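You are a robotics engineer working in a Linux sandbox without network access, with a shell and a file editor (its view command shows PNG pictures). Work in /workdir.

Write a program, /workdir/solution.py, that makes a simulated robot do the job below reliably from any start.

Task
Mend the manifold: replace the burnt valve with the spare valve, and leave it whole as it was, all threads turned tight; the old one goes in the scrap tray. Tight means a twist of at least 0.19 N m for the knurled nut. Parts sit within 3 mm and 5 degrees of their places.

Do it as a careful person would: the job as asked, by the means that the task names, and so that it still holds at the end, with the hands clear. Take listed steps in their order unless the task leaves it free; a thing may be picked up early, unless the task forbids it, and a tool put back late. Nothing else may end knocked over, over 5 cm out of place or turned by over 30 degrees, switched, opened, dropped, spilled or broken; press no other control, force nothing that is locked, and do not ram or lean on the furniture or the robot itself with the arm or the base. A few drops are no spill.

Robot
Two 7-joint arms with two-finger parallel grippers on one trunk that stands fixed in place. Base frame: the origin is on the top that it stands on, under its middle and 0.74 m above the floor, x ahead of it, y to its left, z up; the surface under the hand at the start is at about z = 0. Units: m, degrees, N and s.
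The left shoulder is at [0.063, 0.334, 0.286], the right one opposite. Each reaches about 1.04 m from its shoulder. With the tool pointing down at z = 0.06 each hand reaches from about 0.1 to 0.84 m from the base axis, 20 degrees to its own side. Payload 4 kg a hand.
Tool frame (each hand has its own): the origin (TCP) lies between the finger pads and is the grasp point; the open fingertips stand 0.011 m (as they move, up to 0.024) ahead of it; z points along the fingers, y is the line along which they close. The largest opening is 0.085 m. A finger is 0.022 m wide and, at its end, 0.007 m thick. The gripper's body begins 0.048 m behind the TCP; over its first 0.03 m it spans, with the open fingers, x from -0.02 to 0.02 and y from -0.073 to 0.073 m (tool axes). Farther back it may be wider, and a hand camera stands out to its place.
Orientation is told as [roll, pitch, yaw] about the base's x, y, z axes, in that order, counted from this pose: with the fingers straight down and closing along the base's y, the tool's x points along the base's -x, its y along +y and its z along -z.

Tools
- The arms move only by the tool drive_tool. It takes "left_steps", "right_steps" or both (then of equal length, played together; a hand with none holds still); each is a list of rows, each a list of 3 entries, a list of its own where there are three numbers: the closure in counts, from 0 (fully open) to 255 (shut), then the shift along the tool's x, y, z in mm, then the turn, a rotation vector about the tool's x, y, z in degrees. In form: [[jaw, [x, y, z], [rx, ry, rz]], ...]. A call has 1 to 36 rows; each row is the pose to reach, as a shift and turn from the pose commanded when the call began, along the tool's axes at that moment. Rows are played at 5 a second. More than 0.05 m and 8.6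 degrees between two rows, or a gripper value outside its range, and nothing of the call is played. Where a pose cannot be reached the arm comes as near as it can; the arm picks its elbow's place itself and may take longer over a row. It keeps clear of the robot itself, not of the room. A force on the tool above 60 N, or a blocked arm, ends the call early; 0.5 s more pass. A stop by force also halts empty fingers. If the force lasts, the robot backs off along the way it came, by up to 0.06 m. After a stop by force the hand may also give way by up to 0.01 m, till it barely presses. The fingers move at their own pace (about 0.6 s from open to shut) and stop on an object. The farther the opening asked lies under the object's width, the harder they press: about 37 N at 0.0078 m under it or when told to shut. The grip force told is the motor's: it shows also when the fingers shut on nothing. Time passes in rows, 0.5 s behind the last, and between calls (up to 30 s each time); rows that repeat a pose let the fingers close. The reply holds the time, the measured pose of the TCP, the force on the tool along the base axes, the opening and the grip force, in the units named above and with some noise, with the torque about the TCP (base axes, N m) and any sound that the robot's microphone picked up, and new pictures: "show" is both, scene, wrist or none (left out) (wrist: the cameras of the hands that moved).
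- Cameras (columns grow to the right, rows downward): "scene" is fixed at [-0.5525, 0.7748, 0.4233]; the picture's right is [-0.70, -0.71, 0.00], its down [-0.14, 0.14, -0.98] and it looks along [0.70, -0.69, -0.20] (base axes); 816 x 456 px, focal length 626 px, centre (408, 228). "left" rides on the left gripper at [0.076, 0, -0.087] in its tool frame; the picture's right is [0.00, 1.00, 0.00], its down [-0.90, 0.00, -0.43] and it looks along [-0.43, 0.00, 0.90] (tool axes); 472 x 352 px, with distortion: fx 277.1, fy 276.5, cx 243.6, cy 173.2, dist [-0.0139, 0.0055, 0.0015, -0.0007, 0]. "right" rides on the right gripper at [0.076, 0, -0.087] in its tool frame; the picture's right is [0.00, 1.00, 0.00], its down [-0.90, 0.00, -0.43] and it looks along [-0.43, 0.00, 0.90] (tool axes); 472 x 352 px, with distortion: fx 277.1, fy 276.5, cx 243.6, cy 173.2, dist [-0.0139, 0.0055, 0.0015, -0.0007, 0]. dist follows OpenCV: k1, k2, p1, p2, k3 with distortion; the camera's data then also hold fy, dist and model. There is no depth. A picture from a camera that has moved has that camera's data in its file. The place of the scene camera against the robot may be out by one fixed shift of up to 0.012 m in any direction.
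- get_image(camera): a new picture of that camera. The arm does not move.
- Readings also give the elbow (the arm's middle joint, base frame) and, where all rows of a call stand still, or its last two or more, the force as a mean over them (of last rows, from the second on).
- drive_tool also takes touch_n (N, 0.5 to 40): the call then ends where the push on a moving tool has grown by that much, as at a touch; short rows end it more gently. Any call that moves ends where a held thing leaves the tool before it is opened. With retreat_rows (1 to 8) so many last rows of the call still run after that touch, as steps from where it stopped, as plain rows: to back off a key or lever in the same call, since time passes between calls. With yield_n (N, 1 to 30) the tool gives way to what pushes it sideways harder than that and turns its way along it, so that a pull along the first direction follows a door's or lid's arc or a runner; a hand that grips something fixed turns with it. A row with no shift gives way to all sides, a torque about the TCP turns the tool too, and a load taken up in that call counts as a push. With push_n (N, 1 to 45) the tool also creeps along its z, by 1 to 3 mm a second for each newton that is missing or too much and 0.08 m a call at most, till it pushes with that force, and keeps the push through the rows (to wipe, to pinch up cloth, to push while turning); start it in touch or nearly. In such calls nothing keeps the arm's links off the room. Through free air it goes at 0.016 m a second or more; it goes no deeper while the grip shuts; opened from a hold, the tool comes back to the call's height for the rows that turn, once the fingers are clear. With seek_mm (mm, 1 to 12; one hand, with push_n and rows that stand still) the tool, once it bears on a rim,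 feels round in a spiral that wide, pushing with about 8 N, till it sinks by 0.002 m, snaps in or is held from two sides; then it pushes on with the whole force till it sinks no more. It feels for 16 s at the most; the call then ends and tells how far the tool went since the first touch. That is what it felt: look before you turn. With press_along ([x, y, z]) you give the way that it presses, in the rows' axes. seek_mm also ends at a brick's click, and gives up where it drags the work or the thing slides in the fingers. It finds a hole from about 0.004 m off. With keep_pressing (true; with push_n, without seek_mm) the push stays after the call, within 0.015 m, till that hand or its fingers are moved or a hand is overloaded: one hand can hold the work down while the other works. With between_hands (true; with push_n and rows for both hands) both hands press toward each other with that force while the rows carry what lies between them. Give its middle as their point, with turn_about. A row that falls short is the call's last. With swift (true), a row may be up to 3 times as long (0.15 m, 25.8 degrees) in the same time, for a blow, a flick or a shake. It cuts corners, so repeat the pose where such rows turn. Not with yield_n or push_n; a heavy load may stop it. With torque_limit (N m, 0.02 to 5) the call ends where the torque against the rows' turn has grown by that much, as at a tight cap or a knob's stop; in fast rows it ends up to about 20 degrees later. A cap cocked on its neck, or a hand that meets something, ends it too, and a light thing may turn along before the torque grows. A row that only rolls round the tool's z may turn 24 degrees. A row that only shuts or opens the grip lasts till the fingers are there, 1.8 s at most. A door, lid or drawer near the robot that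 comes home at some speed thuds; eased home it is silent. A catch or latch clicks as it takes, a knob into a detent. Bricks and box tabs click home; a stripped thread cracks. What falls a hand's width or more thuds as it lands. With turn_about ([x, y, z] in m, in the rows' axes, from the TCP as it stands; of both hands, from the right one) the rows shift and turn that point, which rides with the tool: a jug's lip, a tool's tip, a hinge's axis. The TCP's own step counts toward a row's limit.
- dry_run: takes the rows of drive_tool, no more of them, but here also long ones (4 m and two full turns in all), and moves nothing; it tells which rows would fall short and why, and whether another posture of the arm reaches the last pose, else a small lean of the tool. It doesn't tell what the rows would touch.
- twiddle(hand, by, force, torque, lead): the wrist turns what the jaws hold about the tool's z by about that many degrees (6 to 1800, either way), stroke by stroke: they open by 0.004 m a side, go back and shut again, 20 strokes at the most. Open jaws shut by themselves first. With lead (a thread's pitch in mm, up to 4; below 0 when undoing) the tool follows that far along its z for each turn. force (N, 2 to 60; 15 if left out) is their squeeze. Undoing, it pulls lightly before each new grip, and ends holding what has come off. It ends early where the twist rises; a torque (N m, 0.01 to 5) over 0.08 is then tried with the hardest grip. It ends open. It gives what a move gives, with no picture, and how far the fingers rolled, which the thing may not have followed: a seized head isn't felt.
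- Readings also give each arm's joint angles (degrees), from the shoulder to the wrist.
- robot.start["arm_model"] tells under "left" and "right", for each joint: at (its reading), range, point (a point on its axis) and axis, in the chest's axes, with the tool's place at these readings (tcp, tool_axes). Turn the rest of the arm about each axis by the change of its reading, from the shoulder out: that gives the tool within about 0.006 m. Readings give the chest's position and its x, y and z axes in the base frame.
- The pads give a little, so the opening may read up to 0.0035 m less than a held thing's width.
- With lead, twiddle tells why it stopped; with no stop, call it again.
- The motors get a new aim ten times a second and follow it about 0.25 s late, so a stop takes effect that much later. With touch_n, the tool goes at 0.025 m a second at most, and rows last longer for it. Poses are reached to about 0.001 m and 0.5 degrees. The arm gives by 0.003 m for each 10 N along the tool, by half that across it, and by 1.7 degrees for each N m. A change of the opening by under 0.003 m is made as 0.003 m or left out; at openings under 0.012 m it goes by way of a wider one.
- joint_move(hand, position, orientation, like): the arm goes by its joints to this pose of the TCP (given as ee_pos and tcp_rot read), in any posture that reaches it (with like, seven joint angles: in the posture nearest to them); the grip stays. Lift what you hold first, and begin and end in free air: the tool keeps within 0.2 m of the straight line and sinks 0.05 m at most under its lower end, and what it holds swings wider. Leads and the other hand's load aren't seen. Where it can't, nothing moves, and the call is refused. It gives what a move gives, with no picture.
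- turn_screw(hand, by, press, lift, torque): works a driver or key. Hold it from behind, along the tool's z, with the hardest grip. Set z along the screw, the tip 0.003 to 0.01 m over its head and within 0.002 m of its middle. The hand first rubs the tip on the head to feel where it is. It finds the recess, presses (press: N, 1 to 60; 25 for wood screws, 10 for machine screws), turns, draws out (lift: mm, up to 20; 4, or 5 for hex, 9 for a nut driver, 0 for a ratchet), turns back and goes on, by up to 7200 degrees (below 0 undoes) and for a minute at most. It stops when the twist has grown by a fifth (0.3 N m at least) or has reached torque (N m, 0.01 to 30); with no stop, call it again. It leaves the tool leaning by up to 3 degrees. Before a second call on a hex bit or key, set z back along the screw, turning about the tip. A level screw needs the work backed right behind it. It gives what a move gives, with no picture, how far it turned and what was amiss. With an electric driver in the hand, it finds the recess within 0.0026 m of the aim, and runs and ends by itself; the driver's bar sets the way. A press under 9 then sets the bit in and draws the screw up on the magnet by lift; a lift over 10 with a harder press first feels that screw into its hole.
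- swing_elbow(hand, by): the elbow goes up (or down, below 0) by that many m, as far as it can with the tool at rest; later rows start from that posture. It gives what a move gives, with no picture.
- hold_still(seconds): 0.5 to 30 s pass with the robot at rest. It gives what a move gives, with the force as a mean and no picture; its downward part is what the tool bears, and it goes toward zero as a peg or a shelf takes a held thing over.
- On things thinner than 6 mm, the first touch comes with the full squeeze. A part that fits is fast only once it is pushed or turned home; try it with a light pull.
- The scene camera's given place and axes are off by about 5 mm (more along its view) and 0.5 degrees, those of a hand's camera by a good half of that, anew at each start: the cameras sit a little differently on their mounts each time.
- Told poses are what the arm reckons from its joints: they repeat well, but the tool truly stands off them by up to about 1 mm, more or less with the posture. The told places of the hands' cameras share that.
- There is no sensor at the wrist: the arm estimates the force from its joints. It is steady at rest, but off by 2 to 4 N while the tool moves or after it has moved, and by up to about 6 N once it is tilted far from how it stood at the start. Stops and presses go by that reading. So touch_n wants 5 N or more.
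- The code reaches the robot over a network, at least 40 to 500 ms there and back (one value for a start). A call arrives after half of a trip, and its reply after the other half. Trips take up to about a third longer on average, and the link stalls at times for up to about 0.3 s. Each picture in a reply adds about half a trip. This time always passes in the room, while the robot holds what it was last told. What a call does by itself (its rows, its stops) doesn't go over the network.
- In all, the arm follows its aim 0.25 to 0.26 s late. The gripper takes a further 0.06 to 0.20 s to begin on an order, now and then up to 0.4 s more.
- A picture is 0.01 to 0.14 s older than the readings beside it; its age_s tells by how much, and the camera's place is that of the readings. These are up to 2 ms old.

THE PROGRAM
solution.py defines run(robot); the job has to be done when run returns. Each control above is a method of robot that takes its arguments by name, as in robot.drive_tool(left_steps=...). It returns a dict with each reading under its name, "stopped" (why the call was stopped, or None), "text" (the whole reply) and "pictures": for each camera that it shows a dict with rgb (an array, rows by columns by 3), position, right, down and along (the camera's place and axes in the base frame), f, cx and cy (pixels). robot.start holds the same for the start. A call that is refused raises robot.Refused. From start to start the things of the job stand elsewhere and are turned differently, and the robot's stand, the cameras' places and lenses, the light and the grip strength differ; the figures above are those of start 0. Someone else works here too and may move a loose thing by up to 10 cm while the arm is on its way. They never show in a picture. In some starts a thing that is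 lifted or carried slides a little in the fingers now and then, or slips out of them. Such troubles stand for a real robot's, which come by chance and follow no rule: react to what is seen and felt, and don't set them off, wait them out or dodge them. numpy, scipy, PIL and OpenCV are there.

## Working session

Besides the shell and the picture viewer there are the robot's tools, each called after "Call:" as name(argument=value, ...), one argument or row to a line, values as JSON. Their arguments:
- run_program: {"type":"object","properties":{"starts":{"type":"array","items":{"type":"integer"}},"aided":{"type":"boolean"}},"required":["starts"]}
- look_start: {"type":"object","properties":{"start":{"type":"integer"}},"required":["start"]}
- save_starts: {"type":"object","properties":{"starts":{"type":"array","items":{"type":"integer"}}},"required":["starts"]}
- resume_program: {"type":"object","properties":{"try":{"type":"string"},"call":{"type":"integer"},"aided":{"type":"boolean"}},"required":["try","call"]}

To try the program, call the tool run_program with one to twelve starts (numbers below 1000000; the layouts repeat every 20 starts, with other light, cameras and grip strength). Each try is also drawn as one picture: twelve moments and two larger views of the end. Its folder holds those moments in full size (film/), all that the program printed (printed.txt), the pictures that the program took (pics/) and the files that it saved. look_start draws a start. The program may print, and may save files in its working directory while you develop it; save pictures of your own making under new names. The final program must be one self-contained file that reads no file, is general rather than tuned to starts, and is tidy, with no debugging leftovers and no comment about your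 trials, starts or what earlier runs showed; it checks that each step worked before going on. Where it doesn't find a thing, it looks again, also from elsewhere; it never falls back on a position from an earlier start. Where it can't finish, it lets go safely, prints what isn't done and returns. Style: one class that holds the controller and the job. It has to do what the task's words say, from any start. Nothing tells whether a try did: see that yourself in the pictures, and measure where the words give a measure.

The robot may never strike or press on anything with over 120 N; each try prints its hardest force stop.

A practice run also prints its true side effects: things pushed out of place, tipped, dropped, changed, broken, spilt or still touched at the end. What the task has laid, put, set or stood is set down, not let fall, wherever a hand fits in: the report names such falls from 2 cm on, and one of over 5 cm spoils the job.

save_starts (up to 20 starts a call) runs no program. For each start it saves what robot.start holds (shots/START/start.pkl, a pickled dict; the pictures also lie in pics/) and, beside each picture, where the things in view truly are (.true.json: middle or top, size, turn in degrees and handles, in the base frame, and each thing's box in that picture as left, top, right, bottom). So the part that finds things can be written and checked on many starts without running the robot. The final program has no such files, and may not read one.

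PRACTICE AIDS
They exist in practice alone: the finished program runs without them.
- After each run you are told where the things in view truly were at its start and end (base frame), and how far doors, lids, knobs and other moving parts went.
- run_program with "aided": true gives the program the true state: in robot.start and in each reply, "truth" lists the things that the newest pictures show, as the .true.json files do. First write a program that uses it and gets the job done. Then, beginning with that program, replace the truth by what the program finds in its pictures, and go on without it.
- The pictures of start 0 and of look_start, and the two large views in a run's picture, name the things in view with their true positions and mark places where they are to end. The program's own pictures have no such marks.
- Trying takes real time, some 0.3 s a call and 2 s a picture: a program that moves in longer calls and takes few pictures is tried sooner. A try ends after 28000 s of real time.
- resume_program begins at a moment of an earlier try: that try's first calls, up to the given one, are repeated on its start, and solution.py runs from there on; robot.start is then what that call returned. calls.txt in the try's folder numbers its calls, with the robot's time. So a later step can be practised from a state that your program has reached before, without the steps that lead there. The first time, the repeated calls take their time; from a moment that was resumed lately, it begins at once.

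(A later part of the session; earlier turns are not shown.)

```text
truly, at the end (base frame, m): grey valve middle [0.24, -0.16, 0.037], turned -90.0 degrees; spare valve middle [0.261, -0.351, 0.009], turned -90.0 degrees; feed plate middle [0.24, -0.144, 0.07], turned -90.0 degrees; grey valve middle [0.24, -0.161, 0.087], turned -90.0 degrees; end cover middle [0.24, -0.15, 0.104], turned -90.0 degrees; knurled nut middle [0.24, -0.122, 0.12], turned -90.0 degrees; knurled nut middle [0.24, -0.178, 0.12], turned -90.0 degrees; burnt valve middle [0.24, -0.16, 0.053], turned -90.0 degrees; scrap tray top [0.27, 0.1, 0.004], turned -90.0 degrees
1, -1.3] T 0.05 o 0.042 42.7 q 74.7 22.4  
107 go e[ 0.6 -0.   0. ] 132.8 [0.2806, -0.34, 0.0264] [0.1, 0.0, 90.0] F [1.4, 0.6, 1.3] T -0.01 o 0.042 42.4 q 74.7 22.4 stopped in row 5 (left hand): the force on the tool changed by as much as was asked; the commanded pose now lies on the row's line, as far along as the tool got 
108 grip e[ 0.6  0.1 -0.2] 134.0 [0.2806, -0.3399, 0.0262] [0.1, 0.0, 90.0] F [1.2, 0.5, 1.1] T -0.02 o 0.0541 0.2 q 74.7 22.4  
109 go e[ 0.1 -0.3  0.8] 135.8 [0.2801, -0.3403, 0.1808] [0.0, 0.1, 90.0] F [0.6, -0.5, -1.0] T 0.18 o 0.0541 0.2 q 72.3 19.0  
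111 go e[0.  0.6 0.1] 137.3 [0.28, -0.3399, 0.1801] [0.1, 0.0, 90.0] F [0.7, -0.5, -0.3] T 0.13 o 0.06 0.0 q 72.3 19.0  
      moved spare valve [0.28, -0.351, 0.162] [0.28, -0.351, 0.009] -90.0 0
114 go e[0.  0.6 0.2] 139.2 [0.28, -0.3399, 0.1802] [0.1, 0.0, 90.0] F [0.6, -0.5, -0.4] T 0.1 o 0.06 0.0 q 72.3 19.0  
116 go e[-0.4 -0.1  0.5] 141.4 [0.2796, -0.3406, 0.0705] [0.1, 0.0, 89.9] F [-0.1, -0.2, -0.5] T 0.0 o 0.06 0.0 q 74.2 21.5  
118 go e[ 0.3  0.1 -0. ] 143.3 [0.2803, -0.3404, 0.026] [0.1, 0.0, 90.0] F [1.1, 0.4, 0.4] T 0.12 o 0.06 0.1 q 74.3 21.8  
119 grip e[0.1 0.1 0.2] 145.2 [0.2801, -0.3404, 0.0262] [0.0, 0.0, 90.0] F [0.9, 0.6, 0.0] T 0.12 o 0.042 42.6 q 74.3 21.8  
120 go e[0.5 0.3 0.6] 147.9 [0.2805, -0.3402, 0.1806] [0.1, 0.0, 90.0] F [1.4, 1.2, -1.9] T -0.01 o 0.042 42.8 q 72.1 18.9  
      held lift spare valve spare valve [10.8  0.5 18.6] -90.0 0
122 go e[0.1 0.  0.2] 150.9 [0.2401, -0.15, 0.1802] [0.0, 0.2, 89.9] F [0.4, -1.1, -0.7] T 0.13 o 0.042 42.4 q 77.8 28.0  
      held carry spare valve [10.9  0.1 18.2] -90.0 0
124 go e[-0.4  0.1  0.9] 154.4 [0.2596, -0.3399, 0.1809] [0.1, -0.1, 90.0] F [0.8, 1.6, -1.1] T 0.08 o 0.042 42.7 q 74.7 18.5  
      held carry spare valve [10.1 -0.4 17.9] -90.0 0
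126 go e[ 0.5 -0.1  2.2] 156.5 [0.2605, -0.3401, 0.0382] [0.0, 0.1, 90.0] F [1.4, 0.0, 0.3] T -0.01 o 0.042 43.1 q 76.6 21.2  
127 go e[ 0.5 -0.1  0. ] 158.6 [0.2605, -0.3401, 0.0261] [0.0, -0.1, 89.9] F [0.7, 2.1, 0.1] T 0.09 o 0.042 42.3 q 76.6 21.2 stopped in row 6 (left hand): the force on the tool changed by as much as was asked; the commanded pose now lies on the row's line, as far along as the tool got 
128 grip e[ 0.6 -0.1 -0.1] 159.8 [0.2606, -0.3401, 0.026] [0.0, 0.0, 90.0] F [1.0, 0.4, -0.8] T 0.07 o 0.0541 0.0 q 76.6 21.1  
129 go e[-0.9 -0.1 -1.4] 162.2 [0.2591, -0.3401, 0.1786] [0.0, 0.0, 90.0] F [1.5, -0.1, -0.7] T -0.02 o 0.0541 0.0 q 74.9 18.6  
END

start 16: the program ran to its end; ended at 27 s after 33 calls; force stops 0; side effects: none; picture: runs/008_start16/film.png
truly, at the start (base frame, m): grey valve middle [0.24, -0.061, 0.037], turned -90.0 degrees; spare valve middle [0.163, -0.295, 0.009], turned -70.0 degrees; feed plate middle [0.24, -0.044, 0.07], turned -90.0 degrees; grey valve middle [0.24, -0.061, 0.087], turned -90.0 degrees; end cover middle [0.24, -0.05, 0.104], turned -90.0 degrees; knurled nut middle [0.24, -0.022, 0.12], turned -90.0 degrees; knurled nut middle [0.24, -0.078, 0.12], turned -90.0 degrees; burnt valve middle [0.24, -0.061, 0.053], turned -90.0 degrees; scrap tray top [0.27, 0.2, 0.004], turned -90.0 degrees; valve leaflet middle [0.625, -0.102, 0.133], turned -81.0 degrees; scrap tray middle [0.27, 0.2, 0.015], turned -90.0 degrees
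truly, at the end (base frame, m): grey valve middle [0.24, -0.061, 0.037], turned -90.0 degrees; spare valve middle [0.163, -0.295, 0.009], turned -70.0 degrees; feed plate middle [0.24, -0.044, 0.07], turned -90.0 degrees; grey valve middle [0.24, -0.061, 0.087], turned -90.0 degrees; end cover middle [0.24, -0.05, 0.104], turned -90.0 degrees; knurled nut middle [0.24, -0.022, 0.12], turned -90.0 degrees; knurled nut middle [0.24, -0.078, 0.12], turned -90.0 degrees; burnt valve middle [0.24, -0.061, 0.053], turned -90.0 degrees; scrap tray top [0.27, 0.2, 0.004], turned -90.0 degrees; scrap tray middle [0.27, 0.2, 0.015], turned -90.0 degrees; valve leaflet middle [0.625, -0.102, 0.133], turned -81.0 degrees
1 go e[0.  0.1 0. ] 0.8 [0.365, 0.0921, 0.4089] [-0.1, -0.2, 0.0] F [0.0, 0.0, 0.0] T 0.01 o 0.0852 0.1 q 38.1 142.4  
2 go e[-0.1  0.   0.1] 1.6 [0.4866, -0.2433, 0.3301] [0.0, -0.1, -0.1] F [0.0, 0.1, 0.0] T -0.08 o 0.0852 0.1 q -28.2 143.3  
3 go e[ 0.9  0.4 -0.3] 5.1 [0.3309, -0.5496, 0.3597] [0.2, 0.0, -89.9] F [0.0, -1.8, 1.2] T -0.02 o 0.0852 0.1 q -79.1 122.8  
6 go e[ 0.1 -0.3  0.3] 8.2 [0.2701, -0.0003, 0.3503] [0.0, 0.2, 90.3] F [0.4, -0.1, -0.3] T 0.02 o 0.0852 0.0 q 57.9 32.6  
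8 go e[ 0.2 -0.1  0.5] 10.5 [0.2702, -0.2501, 0.3505] [0.1, 0.0, 90.1] F [0.8, -0.2, 0.5] T -0.07 o 0.0852 0.1 q 70.0 20.1  
10 go e[-0.1  0.6 -0.2] 13.3 [0.2399, -0.0494, 0.1798] [-0.1, -0.2, 10.2] F [0.2, -0.3, -0.3] T 0.01 o 0.0852 0.1 q 52.0 96.7  
12 go e[-0.1 -0.2  0.1] 16.0 [0.2399, -0.0502, 0.1801] [0.1, 0.2, 90.4] F [0.9, -0.8, 1.5] T -0.09 o 0.0852 0.2 q 65.6 26.1  
14 go e[-0.5  0.3  0.3] 18.8 [0.2395, -0.0497, 0.1803] [-0.1, 0.2, 170.3] F [1.0, 0.3, 1.3] T 0.01 o 0.0852 0.0 q 79.8 -45.1  
16 go e[-0.4 -0.2  0.6] 21.3 [0.2396, -0.0502, 0.1806] [0.2, -0.1, -119.9] F [-0.7, -0.7, -0.8] T -0.04 o 0.0852 0.1 q 91.8 -105.9  
18 go e[ 0.6 -0.4  0.4] 25.6 [0.2406, -0.0504, 0.2504] [-0.2, 0.1, 90.0] F [-0.8, -0.7, -0.5] T -0.05 o 0.0852 0.0 q 69.0 27.5  
reach []
END

start 17: the program ran to its end; ended at 124 s after 129 calls; force stops 0; side effects: none; picture: runs/008_start17/film.png
truly, at the start (base frame, m): grey valve middle [0.24, 0.039, 0.037], turned -90.0 degrees; spare valve middle [0.156, -0.162, 0.009], turned -15.0 degrees; feed plate middle [0.24, 0.056, 0.07], turned -90.0 degrees; grey valve middle [0.24, 0.039, 0.087], turned -90.0 degrees; end cover middle [0.24, 0.05, 0.104], turned -90.0 degrees; knurled nut middle [0.24, 0.078, 0.12], turned -90.0 degrees; knurled nut middle [0.24, 0.022, 0.12], turned -90.0 degrees; burnt valve middle [0.24, 0.039, 0.053], turned -90.0 degrees; scrap tray top [0.27, 0.3, 0.004], turned -90.0 degrees; valve leaflet middle [0.589, 0.149, 0.133], turned -103.0 degrees; scrap tray middle [0.27, 0.3, 0.015], turned -90.0 degrees
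truly, at the end (base frame, m): grey valve middle [0.24, 0.039, 0.037], turned -90.0 degrees; spare valve middle [0.26, -0.151, 0.009], turned -90.0 degrees; feed plate middle [0.24, 0.056, 0.07], turned -90.0 degrees; grey valve middle [0.24, 0.039, 0.087], turned -90.0 degrees; end cover middle [0.24, 0.05, 0.104], turned -90.0 degrees; knurled nut middle [0.24, 0.078, 0.12], turned -90.0 degrees; knurled nut middle [0.24, 0.022, 0.12], turned -90.0 degrees; burnt valve middle [0.24, 0.039, 0.053], turned -90.0 degrees; scrap tray top [0.27, 0.3, 0.004], turned -90.0 degrees; valve leaflet middle [0.589, 0.149, 0.133], turned -103.0 degrees
.2 47.9  
107 go e[0.6 0.4 0. ] 101.3 [0.2806, -0.1396, 0.0255] [0.1, -0.1, 90.2] F [0.9, -0.4, 0.0] T 0.1 o 0.042 36.1 q 80.6 48.1 stopped in row 5 (left hand): the force on the tool changed by as much as was asked; the commanded pose now lies on the row's line, as far along as the tool got 
108 grip e[0.6 0.3 0. ] 102.3 [0.2806, -0.1397, 0.0255] [0.1, -0.1, 90.2] F [1.1, -0.7, -0.1] T 0.08 o 0.054 0.1 q 80.6 48.1  
109 go e[ 0.1 -0.2 -0.8] 104.5 [0.2801, -0.1402, 0.1792] [0.0, -0.1, 90.2] F [-0.1, -0.7, -0.8] T 0.06 o 0.054 0.0 q 83.9 41.8  
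111 go e[ 0.3 -0.1  0.1] 106.7 [0.2793, -0.1416, 0.1801] [0.0, -0.1, 90.2] F [-0.1, -0.8, -1.2] T -0.03 o 0.06 0.0 q 83.9 41.6  
      moved spare valve [0.279, -0.152, 0.162] [0.28, -0.151, 0.009] -90.0 0
114 go e[-0.4  0.3  0.1] 107.8 [0.2796, -0.1402, 0.1801] [0.0, -0.1, 90.2] F [-0.2, -0.9, -1.1] T -0.1 o 0.06 0.1 q 83.9 41.7  
116 go e[0.2 0.2 0.4] 109.2 [0.2802, -0.1403, 0.0704] [0.1, -0.1, 90.2] F [0.8, -1.3, 0.0] T -0.18 o 0.06 0.0 q 81.8 46.0  
118 go e[0.1 0.7 0.2] 110.6 [0.2801, -0.1398, 0.0262] [0.1, -0.1, 90.2] F [0.0, -1.2, 0.1] T -0.02 o 0.06 0.0 q 80.3 47.4  
119 grip e[0.1 0.3 0.2] 112.3 [0.2801, -0.1402, 0.0262] [0.0, -0.1, 90.2] F [0.3, -0.8, -0.1] T 0.05 o 0.042 36.5 q 80.3 47.3  
120 go e[0.2 0.1 0.3] 114.5 [0.2802, -0.1404, 0.1803] [0.0, -0.2, 90.2] F [-0.9, -0.1, -1.5] T -0.08 o 0.042 37.3 q 83.5 41.3  
      held lift spare valve spare valve [11.7  0.2 17.3] -89.0 0
122 go e[ 0.1  0.4 -0.2] 116.3 [0.2401, 0.0504, 0.1798] [0.0, -0.1, 90.2] F [-1.0, -0.9, -0.2] T -0.13 o 0.042 36.4 q 87.6 46.1  
      held carry spare valve [10.4  0.1 16.8] -89.0 0
124 go e[-0.2 -0.6 -0.1] 118.1 [0.2598, -0.1406, 0.1799] [0.1, -0.3, 90.2] F [-0.5, 0.2, -2.2] T -0.07 o 0.042 36.7 q 86.4 39.8  
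      held carry spare valve [11.5 -0.2 17.8] -89.0 0
126 go e[ 0.  -0.5  0.3] 119.7 [0.26, -0.1405, 0.0363] [0.0, 0.1, 90.1] F [-0.7, -0.7, -1.5] T -0.01 o 0.042 36.8 q 83.2 46.0  
127 go e[ 0.5 -0.1  0. ] 121.4 [0.2605, -0.1401, 0.0262] [0.0, -0.1, 90.1] F [-0.9, -0.9, 0.1] T -0.09 o 0.042 36.8 q 82.7 46.2 stopped in row 5 (left hand): the force on the tool changed by as much as was asked; the commanded pose now lies on the row's line, as far along as the tool got 
128 grip e[ 0.5 -0.1 -0.1] 122.4 [0.2605, -0.1401, 0.0261] [0.0, -0.1, 90.1] F [-0.8, -0.8, 0.0] T -0.09 o 0.054 0.1 q 82.8 46.2  
129 go e[ 0.1 -0.1  0.6] 124.0 [0.2601, -0.1401, 0.1806] [0.0, 0.0, 90.1] F [0.1, -0.8, -0.6] T 0.0 o 0.054 0.0 q 86.3 39.7  
END
```

```bash
cd /workdir; ls; ls runs; ls -la --time-style=full-iso runs/008_start*/printed.txt; cat base.py; cat aid.py; cat geo.py; cat lg.py; cat mont.py
```

```text
aid.py
base.py
crop.py
e1.py
e2.py
e3.py
e4.py
geo.py
lg.py
mont.py
pics
runs
shots
solution.py
start0
v
002_start0
003_start0
004_start0
005_start0
006_start1
007_start1
008_start10
008_start12
008_start14
008_start16
008_start17
008_start2
008_start3
008_start4
008_start5
008_start6
008_start7
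008_start9
-rw-r--r-- 1 agent agent  1329 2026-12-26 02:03:47.622760917 +0000 runs/008_start10/printed.txt
-rw-r--r-- 1 agent agent 10888 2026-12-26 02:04:56.858098888 +0000 runs/008_start12/printed.txt
-rw-r--r-- 1 agent agent 10695 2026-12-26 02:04:33.514099937 +0000 runs/008_start14/printed.txt
-rw-r--r-- 1 agent agent  1277 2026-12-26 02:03:19.314103269 +0000 runs/008_start16/printed.txt
-rw-r--r-- 1 agent agent 10797 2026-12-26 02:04:19.034100587 +0000 runs/008_start17/printed.txt
-rw-r--r-- 1 agent agent 10748 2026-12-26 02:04:31.913564158 +0000 runs/008_start2/printed.txt
-rw-r--r-- 1 agent agent 10874 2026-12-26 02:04:19.263587908 +0000 runs/008_start3/printed.txt
-rw-r--r-- 1 agent agent 10729 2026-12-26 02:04:47.938099289 +0000 runs/008_start4/printed.txt
-rw-r--r-- 1 agent agent 10746 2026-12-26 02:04:33.474099938 +0000 runs/008_start5/printed.txt
-rw-r--r-- 1 agent agent 12238 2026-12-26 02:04:44.058099463 +0000 runs/008_start6/printed.txt
-rw-r--r-- 1 agent agent 10636 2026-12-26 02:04:52.570099081 +0000 runs/008_start7/printed.txt
-rw-r--r-- 1 agent agent 11484 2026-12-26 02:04:40.722099613 +0000 runs/008_start9/printed.txt
import numpy as np, cv2, pickle, time
from scipy.spatial.transform import Rotation as Rot
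R0=np.diag([-1.,1.,-1.])
def rpy(r,p,y): return Rot.from_euler('xyz',[r,p,y],degrees=True).as_matrix()@R0
def short(r): 
    print('   >>',{k:v for k,v in r.items() if not k.startswith(('left_','right_','chest','truth','pictures','text','stopped','time_s'))})
class B:
    def __init__(s,robot):
        s.r=robot; s.last=robot.start; s.jaw={'left':0,'right':0}; s.n=0; s.log=[]
    def pose(s,h): return np.array(s.last[h+'_ee_pos']),rpy(*s.last[h+'_tcp_rot'])
    def call(s,name,**k):
        r=getattr(s.r,name)(**k)
        if 'time_s' in r and 'left_ee_pos' in r: s.last=r
        return r
    def rep(s,h,tag=''):
        r=s.last
        print(tag,r['time_s'],r[h+'_ee_pos'],r[h+'_tcp_rot'],'F',r[h+'_contact_force'],'T',r[h+'_torque'][2],'o',r[h+'_opening'],r[h+'_grip_force'],'q1,7',r[h+'_joint angles'][0],r[h+'_joint angles'][6],r['stopped'] or '',r.get('sound',''))
    def rows(s,h,p,R,jaw,step=0.04,rot=8):
        p0,Ra=s.pose(h)
        d=Ra.T@(np.array(p)-p0); w=Rot.from_matrix(Ra.T@R).as_rotvec(degrees=True)
        n=int(min(34,max(1,np.ceil(np.linalg.norm(d)/step),np.ceil(np.linalg.norm(w)/rot))))
        return [[int(jaw),(d*1000*i/n).tolist(),(w*i/n).tolist()] for i in range(1,n+1)]
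    def go(s,h,p,R=None,jaw=None,step=0.04,hold=0,**k):
        if jaw is not None: s.jaw[h]=jaw
        if R is None: R=s.pose(h)[1]
        rows=s.rows(h,p,R,s.jaw[h],step)
        rows+= [rows[-1]]*hold
        r=s.call('drive_tool',**{h+'_steps':rows},**k)
        s.rep(h,'go')
        return r
    def roll(s,h,ang,dz=0,rate=24,**k):
        n=int(np.ceil(abs(ang)/rate))
        rows=[[s.jaw[h],[0,0,dz*i/n],[0,0,ang*i/n]] for i in range(1,n+1)]
        r=s.call('drive_tool',**{h+'_steps':rows},**k); s.rep(h,'roll'); return r
    def grip(s,h,jaw):
        s.jaw[h]=jaw
        r=s.call('drive_tool',**{h+'_steps':[[jaw,[0,0,0],[0,0,0]]]*1})
        s.rep(h,'grip'); return r
    def shot(s,h,tag):
        r=s.call('get_image',camera=h)
        s.log.append((tag,h,{k:v for k,v in r.items()},dict(s.last)))
        pickle.dump(s.log,open('log.pkl','wb'))
        print('shot',len(s.log)-1,tag)
        return r
import numpy as np, cv2, pickle, time
from scipy.spatial.transform import Rotation as Rot
R0=np.diag([-1.,1.,-1.])
def rpy(r,p,y): return Rot.from_euler('xyz',[r,p,y],degrees=True).as_matrix()@R0
def down(yaw,lean=0): return rpy(0,0,yaw)@Rot.from_euler('y',lean,degrees=True).as_matrix()
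BASE={'left':np.array([0.06,0.33]),'right':np.array([0.06,-0.33])}
def counts(w): return int(round(np.interp(w,[0,0.0184,0.0312,0.0423,0.0524,0.0684,0.0853],[255,200,160,128,100,50,0])))
class A:
    def __init__(s,robot):
        s.r=robot; s.last=robot.start; s.jaw={'left':0,'right':0}; s.log=[]; s.T={}
        s.cmd={h:s.pose(h) for h in s.jaw}; s.ncall=0
    def pose(s,h): return np.array(s.last[h+'_ee_pos']),rpy(*s.last[h+'_tcp_rot'])
    def call(s,name,**k):
        r=getattr(s.r,name)(**k); s.ncall+=1
        if 'left_ee_pos' in r: s.last=r
        return r
    def rep(s,h,tag=''):
        r=s.last
        ex={k:v for k,v in r.items() if not k.startswith(('left','right','chest','truth','pictures','text','stopped','time_s'))}
        print(s.ncall,tag,r['time_s'],r[h+'_ee_pos'],r[h+'_tcp_rot'],'F',r[h+'_contact_force'],'T',r[h+'_torque'][2],'o',r[h+'_opening'],r[h+'_grip_force'],'q',r[h+'_joint angles'][0],r[h+'_joint angles'][6],r['stopped'] or '',ex or '')
    def wrap(s,h,p,yaw):
        d=p[:2]-BASE[h]; c=180+np.degrees(np.arctan2(d[1],d[0]))
        return c+(yaw-c+180)%360-180
    def yawof(s,R): return np.degrees(np.arctan2(-R[0,1],R[1,1]))
    def rows(s,h,p,R,step):
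        p0,Ra=s.cmd[h]
        y0=s.wrap(h,p0,s.yawof(Ra)); y1=s.wrap(h,p,s.yawof(R))
        t0=Rot.from_matrix(down(y0).T@Ra).as_rotvec();t1=Rot.from_matrix(down(y1).T@R).as_rotvec()
        n=int(max(1,np.ceil(np.linalg.norm(p-p0)/step),np.ceil(np.hypot(y1-y0,np.degrees(np.linalg.norm(t1-t0)))/8.4)))
        rows=[];prev=np.zeros(3)
        for i in range(1,n+1):
            f=i/n; Ri=down(y0+f*(y1-y0))@Rot.from_rotvec(t0+f*(t1-t0)).as_matrix()
            w=Rot.from_matrix(Ra.T@Ri).as_rotvec(degrees=True)
            if np.linalg.norm(w-prev)>180: w=w*(1-360/np.linalg.norm(w))
            prev=w
            rows.append([s.jaw[h],(Ra.T@(p-p0)*1000*f).tolist(),w.tolist()])
        return rows
    def drive(s,h,rows,tag,**k):
        p0,Ra=s.cmd[h]
        r=s.call('drive_tool',**{h+'_steps':rows},**k)
        p1=p0+Ra@np.array(rows[-1][1])/1000; R1=Ra@Rot.from_rotvec(rows[-1][2],degrees=True).as_matrix()
        pm,Rm=s.pose(h)
        if r['stopped'] and 'row\'s line' in r['stopped'] and 'torque_limit' not in k:
            d=(p1-p0)/np.linalg.norm(p1-p0); s.cmd[h]=(p0+d*((pm-p0)@d),R1)
        elif r['stopped'] or 'push_n' in k: s.cmd[h]=(pm,Rm)
        else: s.cmd[h]=(p1,R1)
        e=(pm-s.cmd[h][0])*1000
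        s.rep(h,tag+' e%s'%np.round(e,1))
        return r
    def go(s,h,p,R=None,w=None,step=0.04,**k):
        if w is not None: s.jaw[h]=counts(w)
        if R is None: R=s.cmd[h][1]
        while True:
            rows=s.rows(h,np.array(p,float),R,step)
            r=s.drive(h,rows[:30] if len(rows)>36 else rows,'go',**k)
            if len(rows)<=36 or r['stopped']: return r
    def ok(s,h,p,R):
        return 'every row' in s.call('dry_run',**{h+'_steps':s.rows(h,np.array(p,float),R,0.04)[::-2][::-1]})['text']
    def fine(s,h,p):
        for i in range(3):
            e=p-s.pose(h)[0]; e[2]=0
            if np.linalg.norm(e)<0.0005: break
            s.go(h,s.cmd[h][0]+0.8*e)
    def grip(s,h,w):
        s.jaw[h]=counts(w); return s.drive(h,[[s.jaw[h],[0,0,0],[0,0,0]]],'grip')
    def shot(s,h,tag):
        r=s.call('get_image',camera=h)
        s.log.append((tag,h,dict(r),dict(s.last)))
        if h!='scene':
            p,R=s.pose(h)
            for t in r['truth']:
                if 'centre' in t and np.linalg.norm(np.array(t['centre'])-p)<0.035 and s.jaw[h]==255: print('      held',tag,t['name'],np.round(R.T@(np.array(t['centre'])-p)*1000,1),t['yaw'],t['tilt'])
        for t in r['truth']:
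            if 'centre' in t:
                n=t['name']
                if n=='grey valve' and abs(t['centre'][2]-0.037)<0.002: continue
                if n=='knurled nut':
                    s.T.setdefault(n,[]); continue
                if n in s.T and np.linalg.norm(np.array(s.T[n]['centre'])-t['centre'])>0.004 and t['centre'][2]<0.02: print('      moved',n,s.T[n]['centre'],t['centre'],t['yaw'],t['tilt'])
                s.T[n]=t
        s.nuts=[np.array(t['centre']) for t in r['truth'] if t['name']=='knurled nut']
        s.truth=r['truth']
        return r
    def holes(s,n):
        t=s.T[n]; off={'end cover':0,'feed plate':0.006}.get(n,-0.0105); a=np.radians(t['yaw'])
        return np.array(t['centre'])+off*np.array([np.cos(a),np.sin(a),0]),t['yaw']
    def spot(s,rad):
        best=None
        obs=[(np.array(t['centre'][:2]),np.array(t['size'][:2])/2,t['yaw'],0.03 if t['foot_top_z'][1]>0.05 else 0) for n,t in s.T.items() if n!='knurled nut']
        obs+=[(s.M[:2],np.array([0.08,0.045]),-90,0.012),(np.zeros(2),np.array([0.07,0.06]),0,0.03),(BASE['right'],np.array([0.05,0.05]),0,0.06)]+[(q[:2],np.array(z),-90,0) for q,z in s.used]
        for x in np.arange(0.08,0.42,0.01):
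            for y in np.arange(-0.4,0.2,0.01):
                if not 0.27<np.linalg.norm(np.array([x,y])-BASE['left'])<0.69: continue
                pts=np.array([[x+i*0.045,y+j*rad] for i in(-1,0,1) for j in (-1.2,-.6,0,.5,1)])
                c=1
                for o,hs,yaw,m in obs:
                    a=np.radians(yaw); q=np.abs((pts-o)@np.array([[np.cos(a),-np.sin(a)],[np.sin(a),np.cos(a)]]))-hs
                    c=min(c,q.max(1).min()-m)
                sc=min(c,0.015)*30-np.hypot(x-s.M[0],y-s.M[1])
                if best is None or sc>best[0]: best=(sc,np.array([x,y,0]),c)
        print('spot',best); return best[1]
    def setdown(s,h,P,w,R):
        s.go(h,[P[0],P[1],0.18],R); s.shot(h,'carry')
        s.go(h,P+[0,0,0.036]); s.go(h,P+[0,0,0.015],step=0.004,touch_n=6)
        s.grip(h,w); s.go(h,P+[0,0,0.08]); s.shot(h,'left'); s.go(h,P+[0,0,0.18])
    def stroke(s,h,ang,back=True,**k):
        n=int(np.ceil(abs(ang)/24)); dz=ang/360
        rows=[[255,[0,0,0],[0,0,0]]]+[[255,[0,0,dz*i/n],[0,0,ang*i/n]] for i in range(1,n+1)]
        if back:
            j=counts(0.037); rows+=[rows[-1],[j]+rows[-1][1:]]+[[j,[0,0,dz],[0,0,ang*i/n]] for i in range(n-1,-1,-1)]
        s.jaw[h]=rows[-1][0]
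        return s.drive(h,rows,'stroke',**k)
    def pick(s,n,h='left'):
        for k in range(3):
            for j in range(3):
                P,yaw=s.holes(n); R=down(yaw+180)
                if not s.ok(h,[P[0],P[1],0.026],R): R=down(yaw)
                s.go(h,[P[0],P[1],0.18],R,w=0.06); s.shot(h,'see '+n)
                if np.linalg.norm(s.holes(n)[0]-P)<0.003: break
            s.go(h,[P[0],P[1],0.07]); s.shot(h,'near '+n)
            if np.linalg.norm(s.holes(n)[0]-P)>0.003: s.go(h,[P[0],P[1],0.18]); continue
            s.go(h,[P[0],P[1],0.026],step=0.02); s.grip(h,0); s.shot(h,'grip '+n)
            s.go(h,[P[0],P[1],0.18],step=0.03); s.shot(h,'lift '+n)
            if s.last[h+'_opening']>0.03: return
    def run(s):
        h='left'; R=down(90); s.used=[]
        p=s.pose(h)[0]; s.go(h,[p[0],p[1],max(p[2],0.33)]); 
        p=s.pose('right')[0]; s.go('right',[p[0],p[1],max(p[2],0.33)]); s.go('right',[0.33,-0.55,0.36],down(270 if s.last['right_joint angles'][6]>0 else 0));s.shot('right','over')
        s.shot('scene','scene')
        s.go(h,[0.27,-0.05,0.35],R); s.shot(h,'over')
        M=s.M=np.array([*s.T['end cover']['centre'][:2],0])
        s.go(h,M+[0,-0.18,0.3],R); s.shot(h,'over')
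        for yaw in (90,180,230,10): s.go(h,M+[0,0,0.19],down(yaw)); s.shot(h,'cal')
        c=s.wrap(h,M,90); az=np.degrees(np.arctan2(*(M[:2]-BASE[h])[::-1])); y0=180+az-120
        spots=[]
        for dy in (0.028,-0.028):
            N=M+[0,dy,0]
            s.go(h,N+[0,0,0.18],down(y0),w=0.038); s.go(h,N+[0,0,0.139],step=0.02); s.shot(h,'nut')
            for i in range(9): s.stroke(h,-240)
            s.stroke(h,-110,False)
            s.go(h,s.cmd[h][0]+[0,0,0.004]); s.go(h,N+[0,0,0.18],step=0.012); s.shot(h,'lift nut')
            P=s.spot(0.02); spots.append(P); s.used.append((P,(0.015,0.015)))
            if s.last[h+'_opening']>0.02: s.setdown(h,P,0.04,R)
        for n,zb in (('end cover',0.096),('grey valve',0.0795),('feed plate',0.0625),('burnt valve',0.0455)):
            s.go(h,M+[0,0,0.18],R,w=0.058); s.shot(h,'top '+n)
            s.go(h,M+[0,0,zb+0.026],step=0.025); s.grip(h,0); s.shot(h,'grip '+n)
            s.go(h,M+[0,0,0.18],step=0.015); s.shot(h,'lift '+n)
            P=s.spot(0.06) if n!='burnt valve' else np.array([*s.T['scrap tray']['centre'][:2],0.004])+[0.005,0,0]
            Rr=R
            if n=='burnt valve' and not s.ok(h,P+[0,0,0.026],R): Rr=down(90,8); print('LEAN',s.ok(h,P+[0,0,0.026],Rr))
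            if s.last[h+'_opening']>0.02: s.setdown(h,P,0.052,Rr)
        P,yaw=s.holes('spare valve')
        print('reach',[(hh,a,l,s.ok(hh,[P[0],P[1],0.026],down(yaw+a,l))) for hh in('left','right') for a in (0,180) for l in (0,-20,20)])
        if not(s.ok(h,[P[0],P[1],0.026],down(yaw)) or s.ok(h,[P[0],P[1],0.026],down(yaw+180))): 
            s.go(h,[0.27,0.1,0.3]); s.pick('spare valve','right'); s.setdown('right',s.spot(0.06),0.055,down(90)); s.go('right',[0.36,-0.55,0.36],down(0)); s.shot('scene','scene');s.go(h,M+[0,-0.1,0.3],R); s.shot(h,'over')
        for n,zb in (('spare valve',0.0455),('feed plate',0.0625),('grey valve',0.0795),('end cover',0.096)):
            s.pick(n)
            flip=np.cos(np.radians(s.T[n]['yaw']-s.yawof(s.pose(h)[1])))>0 and n!='end cover'
            Rr=down(270) if flip else R
            s.go(h,M+[0.055,0,0.17],Rr); s.shot(h,'side '+n)
            s.go(h,M+[0,0,0.16],Rr); s.shot(h,'above '+n)
            if s.last[h+'_opening']<0.03: return
            off=s.holes(n)[0]-s.pose(h)[0]; off[2]=0
            s.go(h,M-off+[0,0,0.154]); s.fine(h,M-off)
            r=s.go(h,s.cmd[h][0]-[0,0,0.02],step=0.003,touch_n=12)
            if r['stopped']: s.drive(h,[[255,[0,0,0],[0,0,0]]]*3,'seek',push_n=8,seek_mm=4)
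            p=s.cmd[h][0]; s.go(h,[p[0],p[1],zb+0.02],step=0.005,touch_n=12); s.shot(h,'seat '+n)
            s.grip(h,0.058); s.go(h,M+[0,0,0.18],step=0.025); s.shot(h,'done '+n)
        for dy,P in zip((-0.028,0.028),spots[::-1]):
            N=M+[0,dy,0]
            for k in range(3):
                s.go(h,[P[0],P[1],0.18],R,w=0.045); s.shot(h,'see nut')
                P=min([q for q in s.nuts if q[2]<0.03],key=lambda q:np.linalg.norm(q-P))
                s.go(h,[P[0],P[1],0.07]); s.shot(h,'near nut'); s.go(h,[P[0],P[1],0.027],step=0.02); s.grip(h,0); s.shot(h,'grip nut')
                s.go(h,[P[0],P[1],0.18],step=0.03)
                s.go(h,N+[0,0,0.18],down(y0+240)); s.shot(h,'above nut')
                if s.last[h+'_opening']>0.02: break
            off=min(s.nuts,key=lambda q:np.linalg.norm(q-s.pose(h)[0]))-s.pose(h)[0]; off[2]=0
            s.go(h,N-off+[0,0,0.155]); s.fine(h,N-off)
            r=s.go(h,s.cmd[h][0]-[0,0,0.016],step=0.003,touch_n=7); s.shot(h,'seat nut')
            for i in range(11):
                r=s.stroke(h,240,False,torque_limit=0.3)
                if i==0: s.shot(h,'started')
                if r['stopped']: break
                s.grip(h,0.037); s.drive(h,[[s.jaw[h],[0,0,0],[0,0,-24*j]] for j in range(1,11)],'back')
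            s.call('hold_still',seconds=0.5); s.rep(h,'still'); s.grip(h,0.037); s.shot(h,'tight'); print(s.truth and [t for t in s.truth if 'nut' in t['name']])
            s.go(h,N+[0,0,0.18])
        s.go(h,M+[0,0,0.25],R); s.shot(h,'end')
def run(robot):
    a=A(robot)
    try: a.run()
    finally: pickle.dump(a.log,open('log.pkl','wb')); print('END')
import numpy as np, cv2, pickle
def load(run):
    return [(l[0],l[1],list(l[2]['pictures'].values())[0],l[3],l[2].get('truth')) for l in pickle.load(open(f'runs/{run}/log.pkl','rb'))]
def proj(p,P):
    R=np.array([p['right'],p['down'],p['along']]); c=(P-p['position'])@R.T
    x=c[...,0]/c[...,2];y=c[...,1]/c[...,2]; k1,k2,p1,p2,k3=p.get('dist',np.zeros(5))
    r2=x*x+y*y; g=1+k1*r2+k2*r2*r2
    return np.stack([p['f']*(x*g+2*p1*x*y+p2*(r2+2*x*x))+p['cx'],p.get('fy',p['f'])*(y*g+p1*(r2+2*y*y)+2*p2*x*y)+p['cy']],-1)
def rect(p,c,z,hx,hy,res=0.0002,grid=True):
    xs=np.arange(-hx,hx,res);ys=np.arange(-hy,hy,res)
    Y,X=np.meshgrid(ys,xs)
    uv=proj(p,np.stack([c[0]+X,c[1]+Y,np.full_like(X,z)],-1)).astype(np.float32)
    im=cv2.remap(p['rgb'],uv[...,0]-0.5,uv[...,1]-0.5,cv2.INTER_CUBIC)[...,::-1].copy()
    im=(255*(im/255.)**0.7).astype(np.uint8)
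    if grid:
        for i in range(-100,101,10):
            for j in range(-100,101,10):
                cv2.circle(im,(int(round((j/1000+hy)/res)),int(round((i/1000+hx)/res))),2 if i==0 or j==0 else 1,(0,0,255),-1)
    return im
import pickle,sys,cv2
from mont import mont
L=pickle.load(open(sys.argv[1]+'/log.pkl','rb'))
tags=sys.argv[4:]
sel=[(i,l) for i,l in enumerate(L) if not tags or str(i) in tags or l[0] in tags]
mont([list(l[2]['pictures'].values())[0]['rgb'][...,::-1] for i,l in sel],'v/a.png',int(sys.argv[2]),float(sys.argv[3]),[f'{i} {l[0]}' for i,l in sel])
import sys,cv2,numpy as np,os
def mont(ims,out,cols=3,scale=1.0,labels=None):
    t=[]
    for i,im in enumerate(ims):
        if scale!=1: im=cv2.resize(im,None,fx=scale,fy=scale,interpolation=cv2.INTER_CUBIC if scale>1 else cv2.INTER_AREA)
        im=np.ascontiguousarray(im).copy()
        if labels: cv2.putText(im,str(labels[i]),(4,16),0,0.5,(0,255,255),1,cv2.LINE_AA)
        t.append(im)
    H=max(x.shape[0] for x in t);W=max(x.shape[1] for x in t)
    t=[np.pad(x,((0,H-x.shape[0]),(0,W-x.shape[1]),(0,0))) for x in t]
    while len(t)%cols: t.append(t[0]*0)
    cv2.imwrite(out,np.vstack([np.hstack(t[i:i+cols]) for i in range(0,len(t),cols)]))
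if __name__=='__main__':
    out,cols,scale=sys.argv[1],int(sys.argv[2]),float(sys.argv[3]); fs=sys.argv[4:]
    mont([cv2.imread(f) for f in fs],out,cols,scale,[os.path.basename(f) for f in fs])
```

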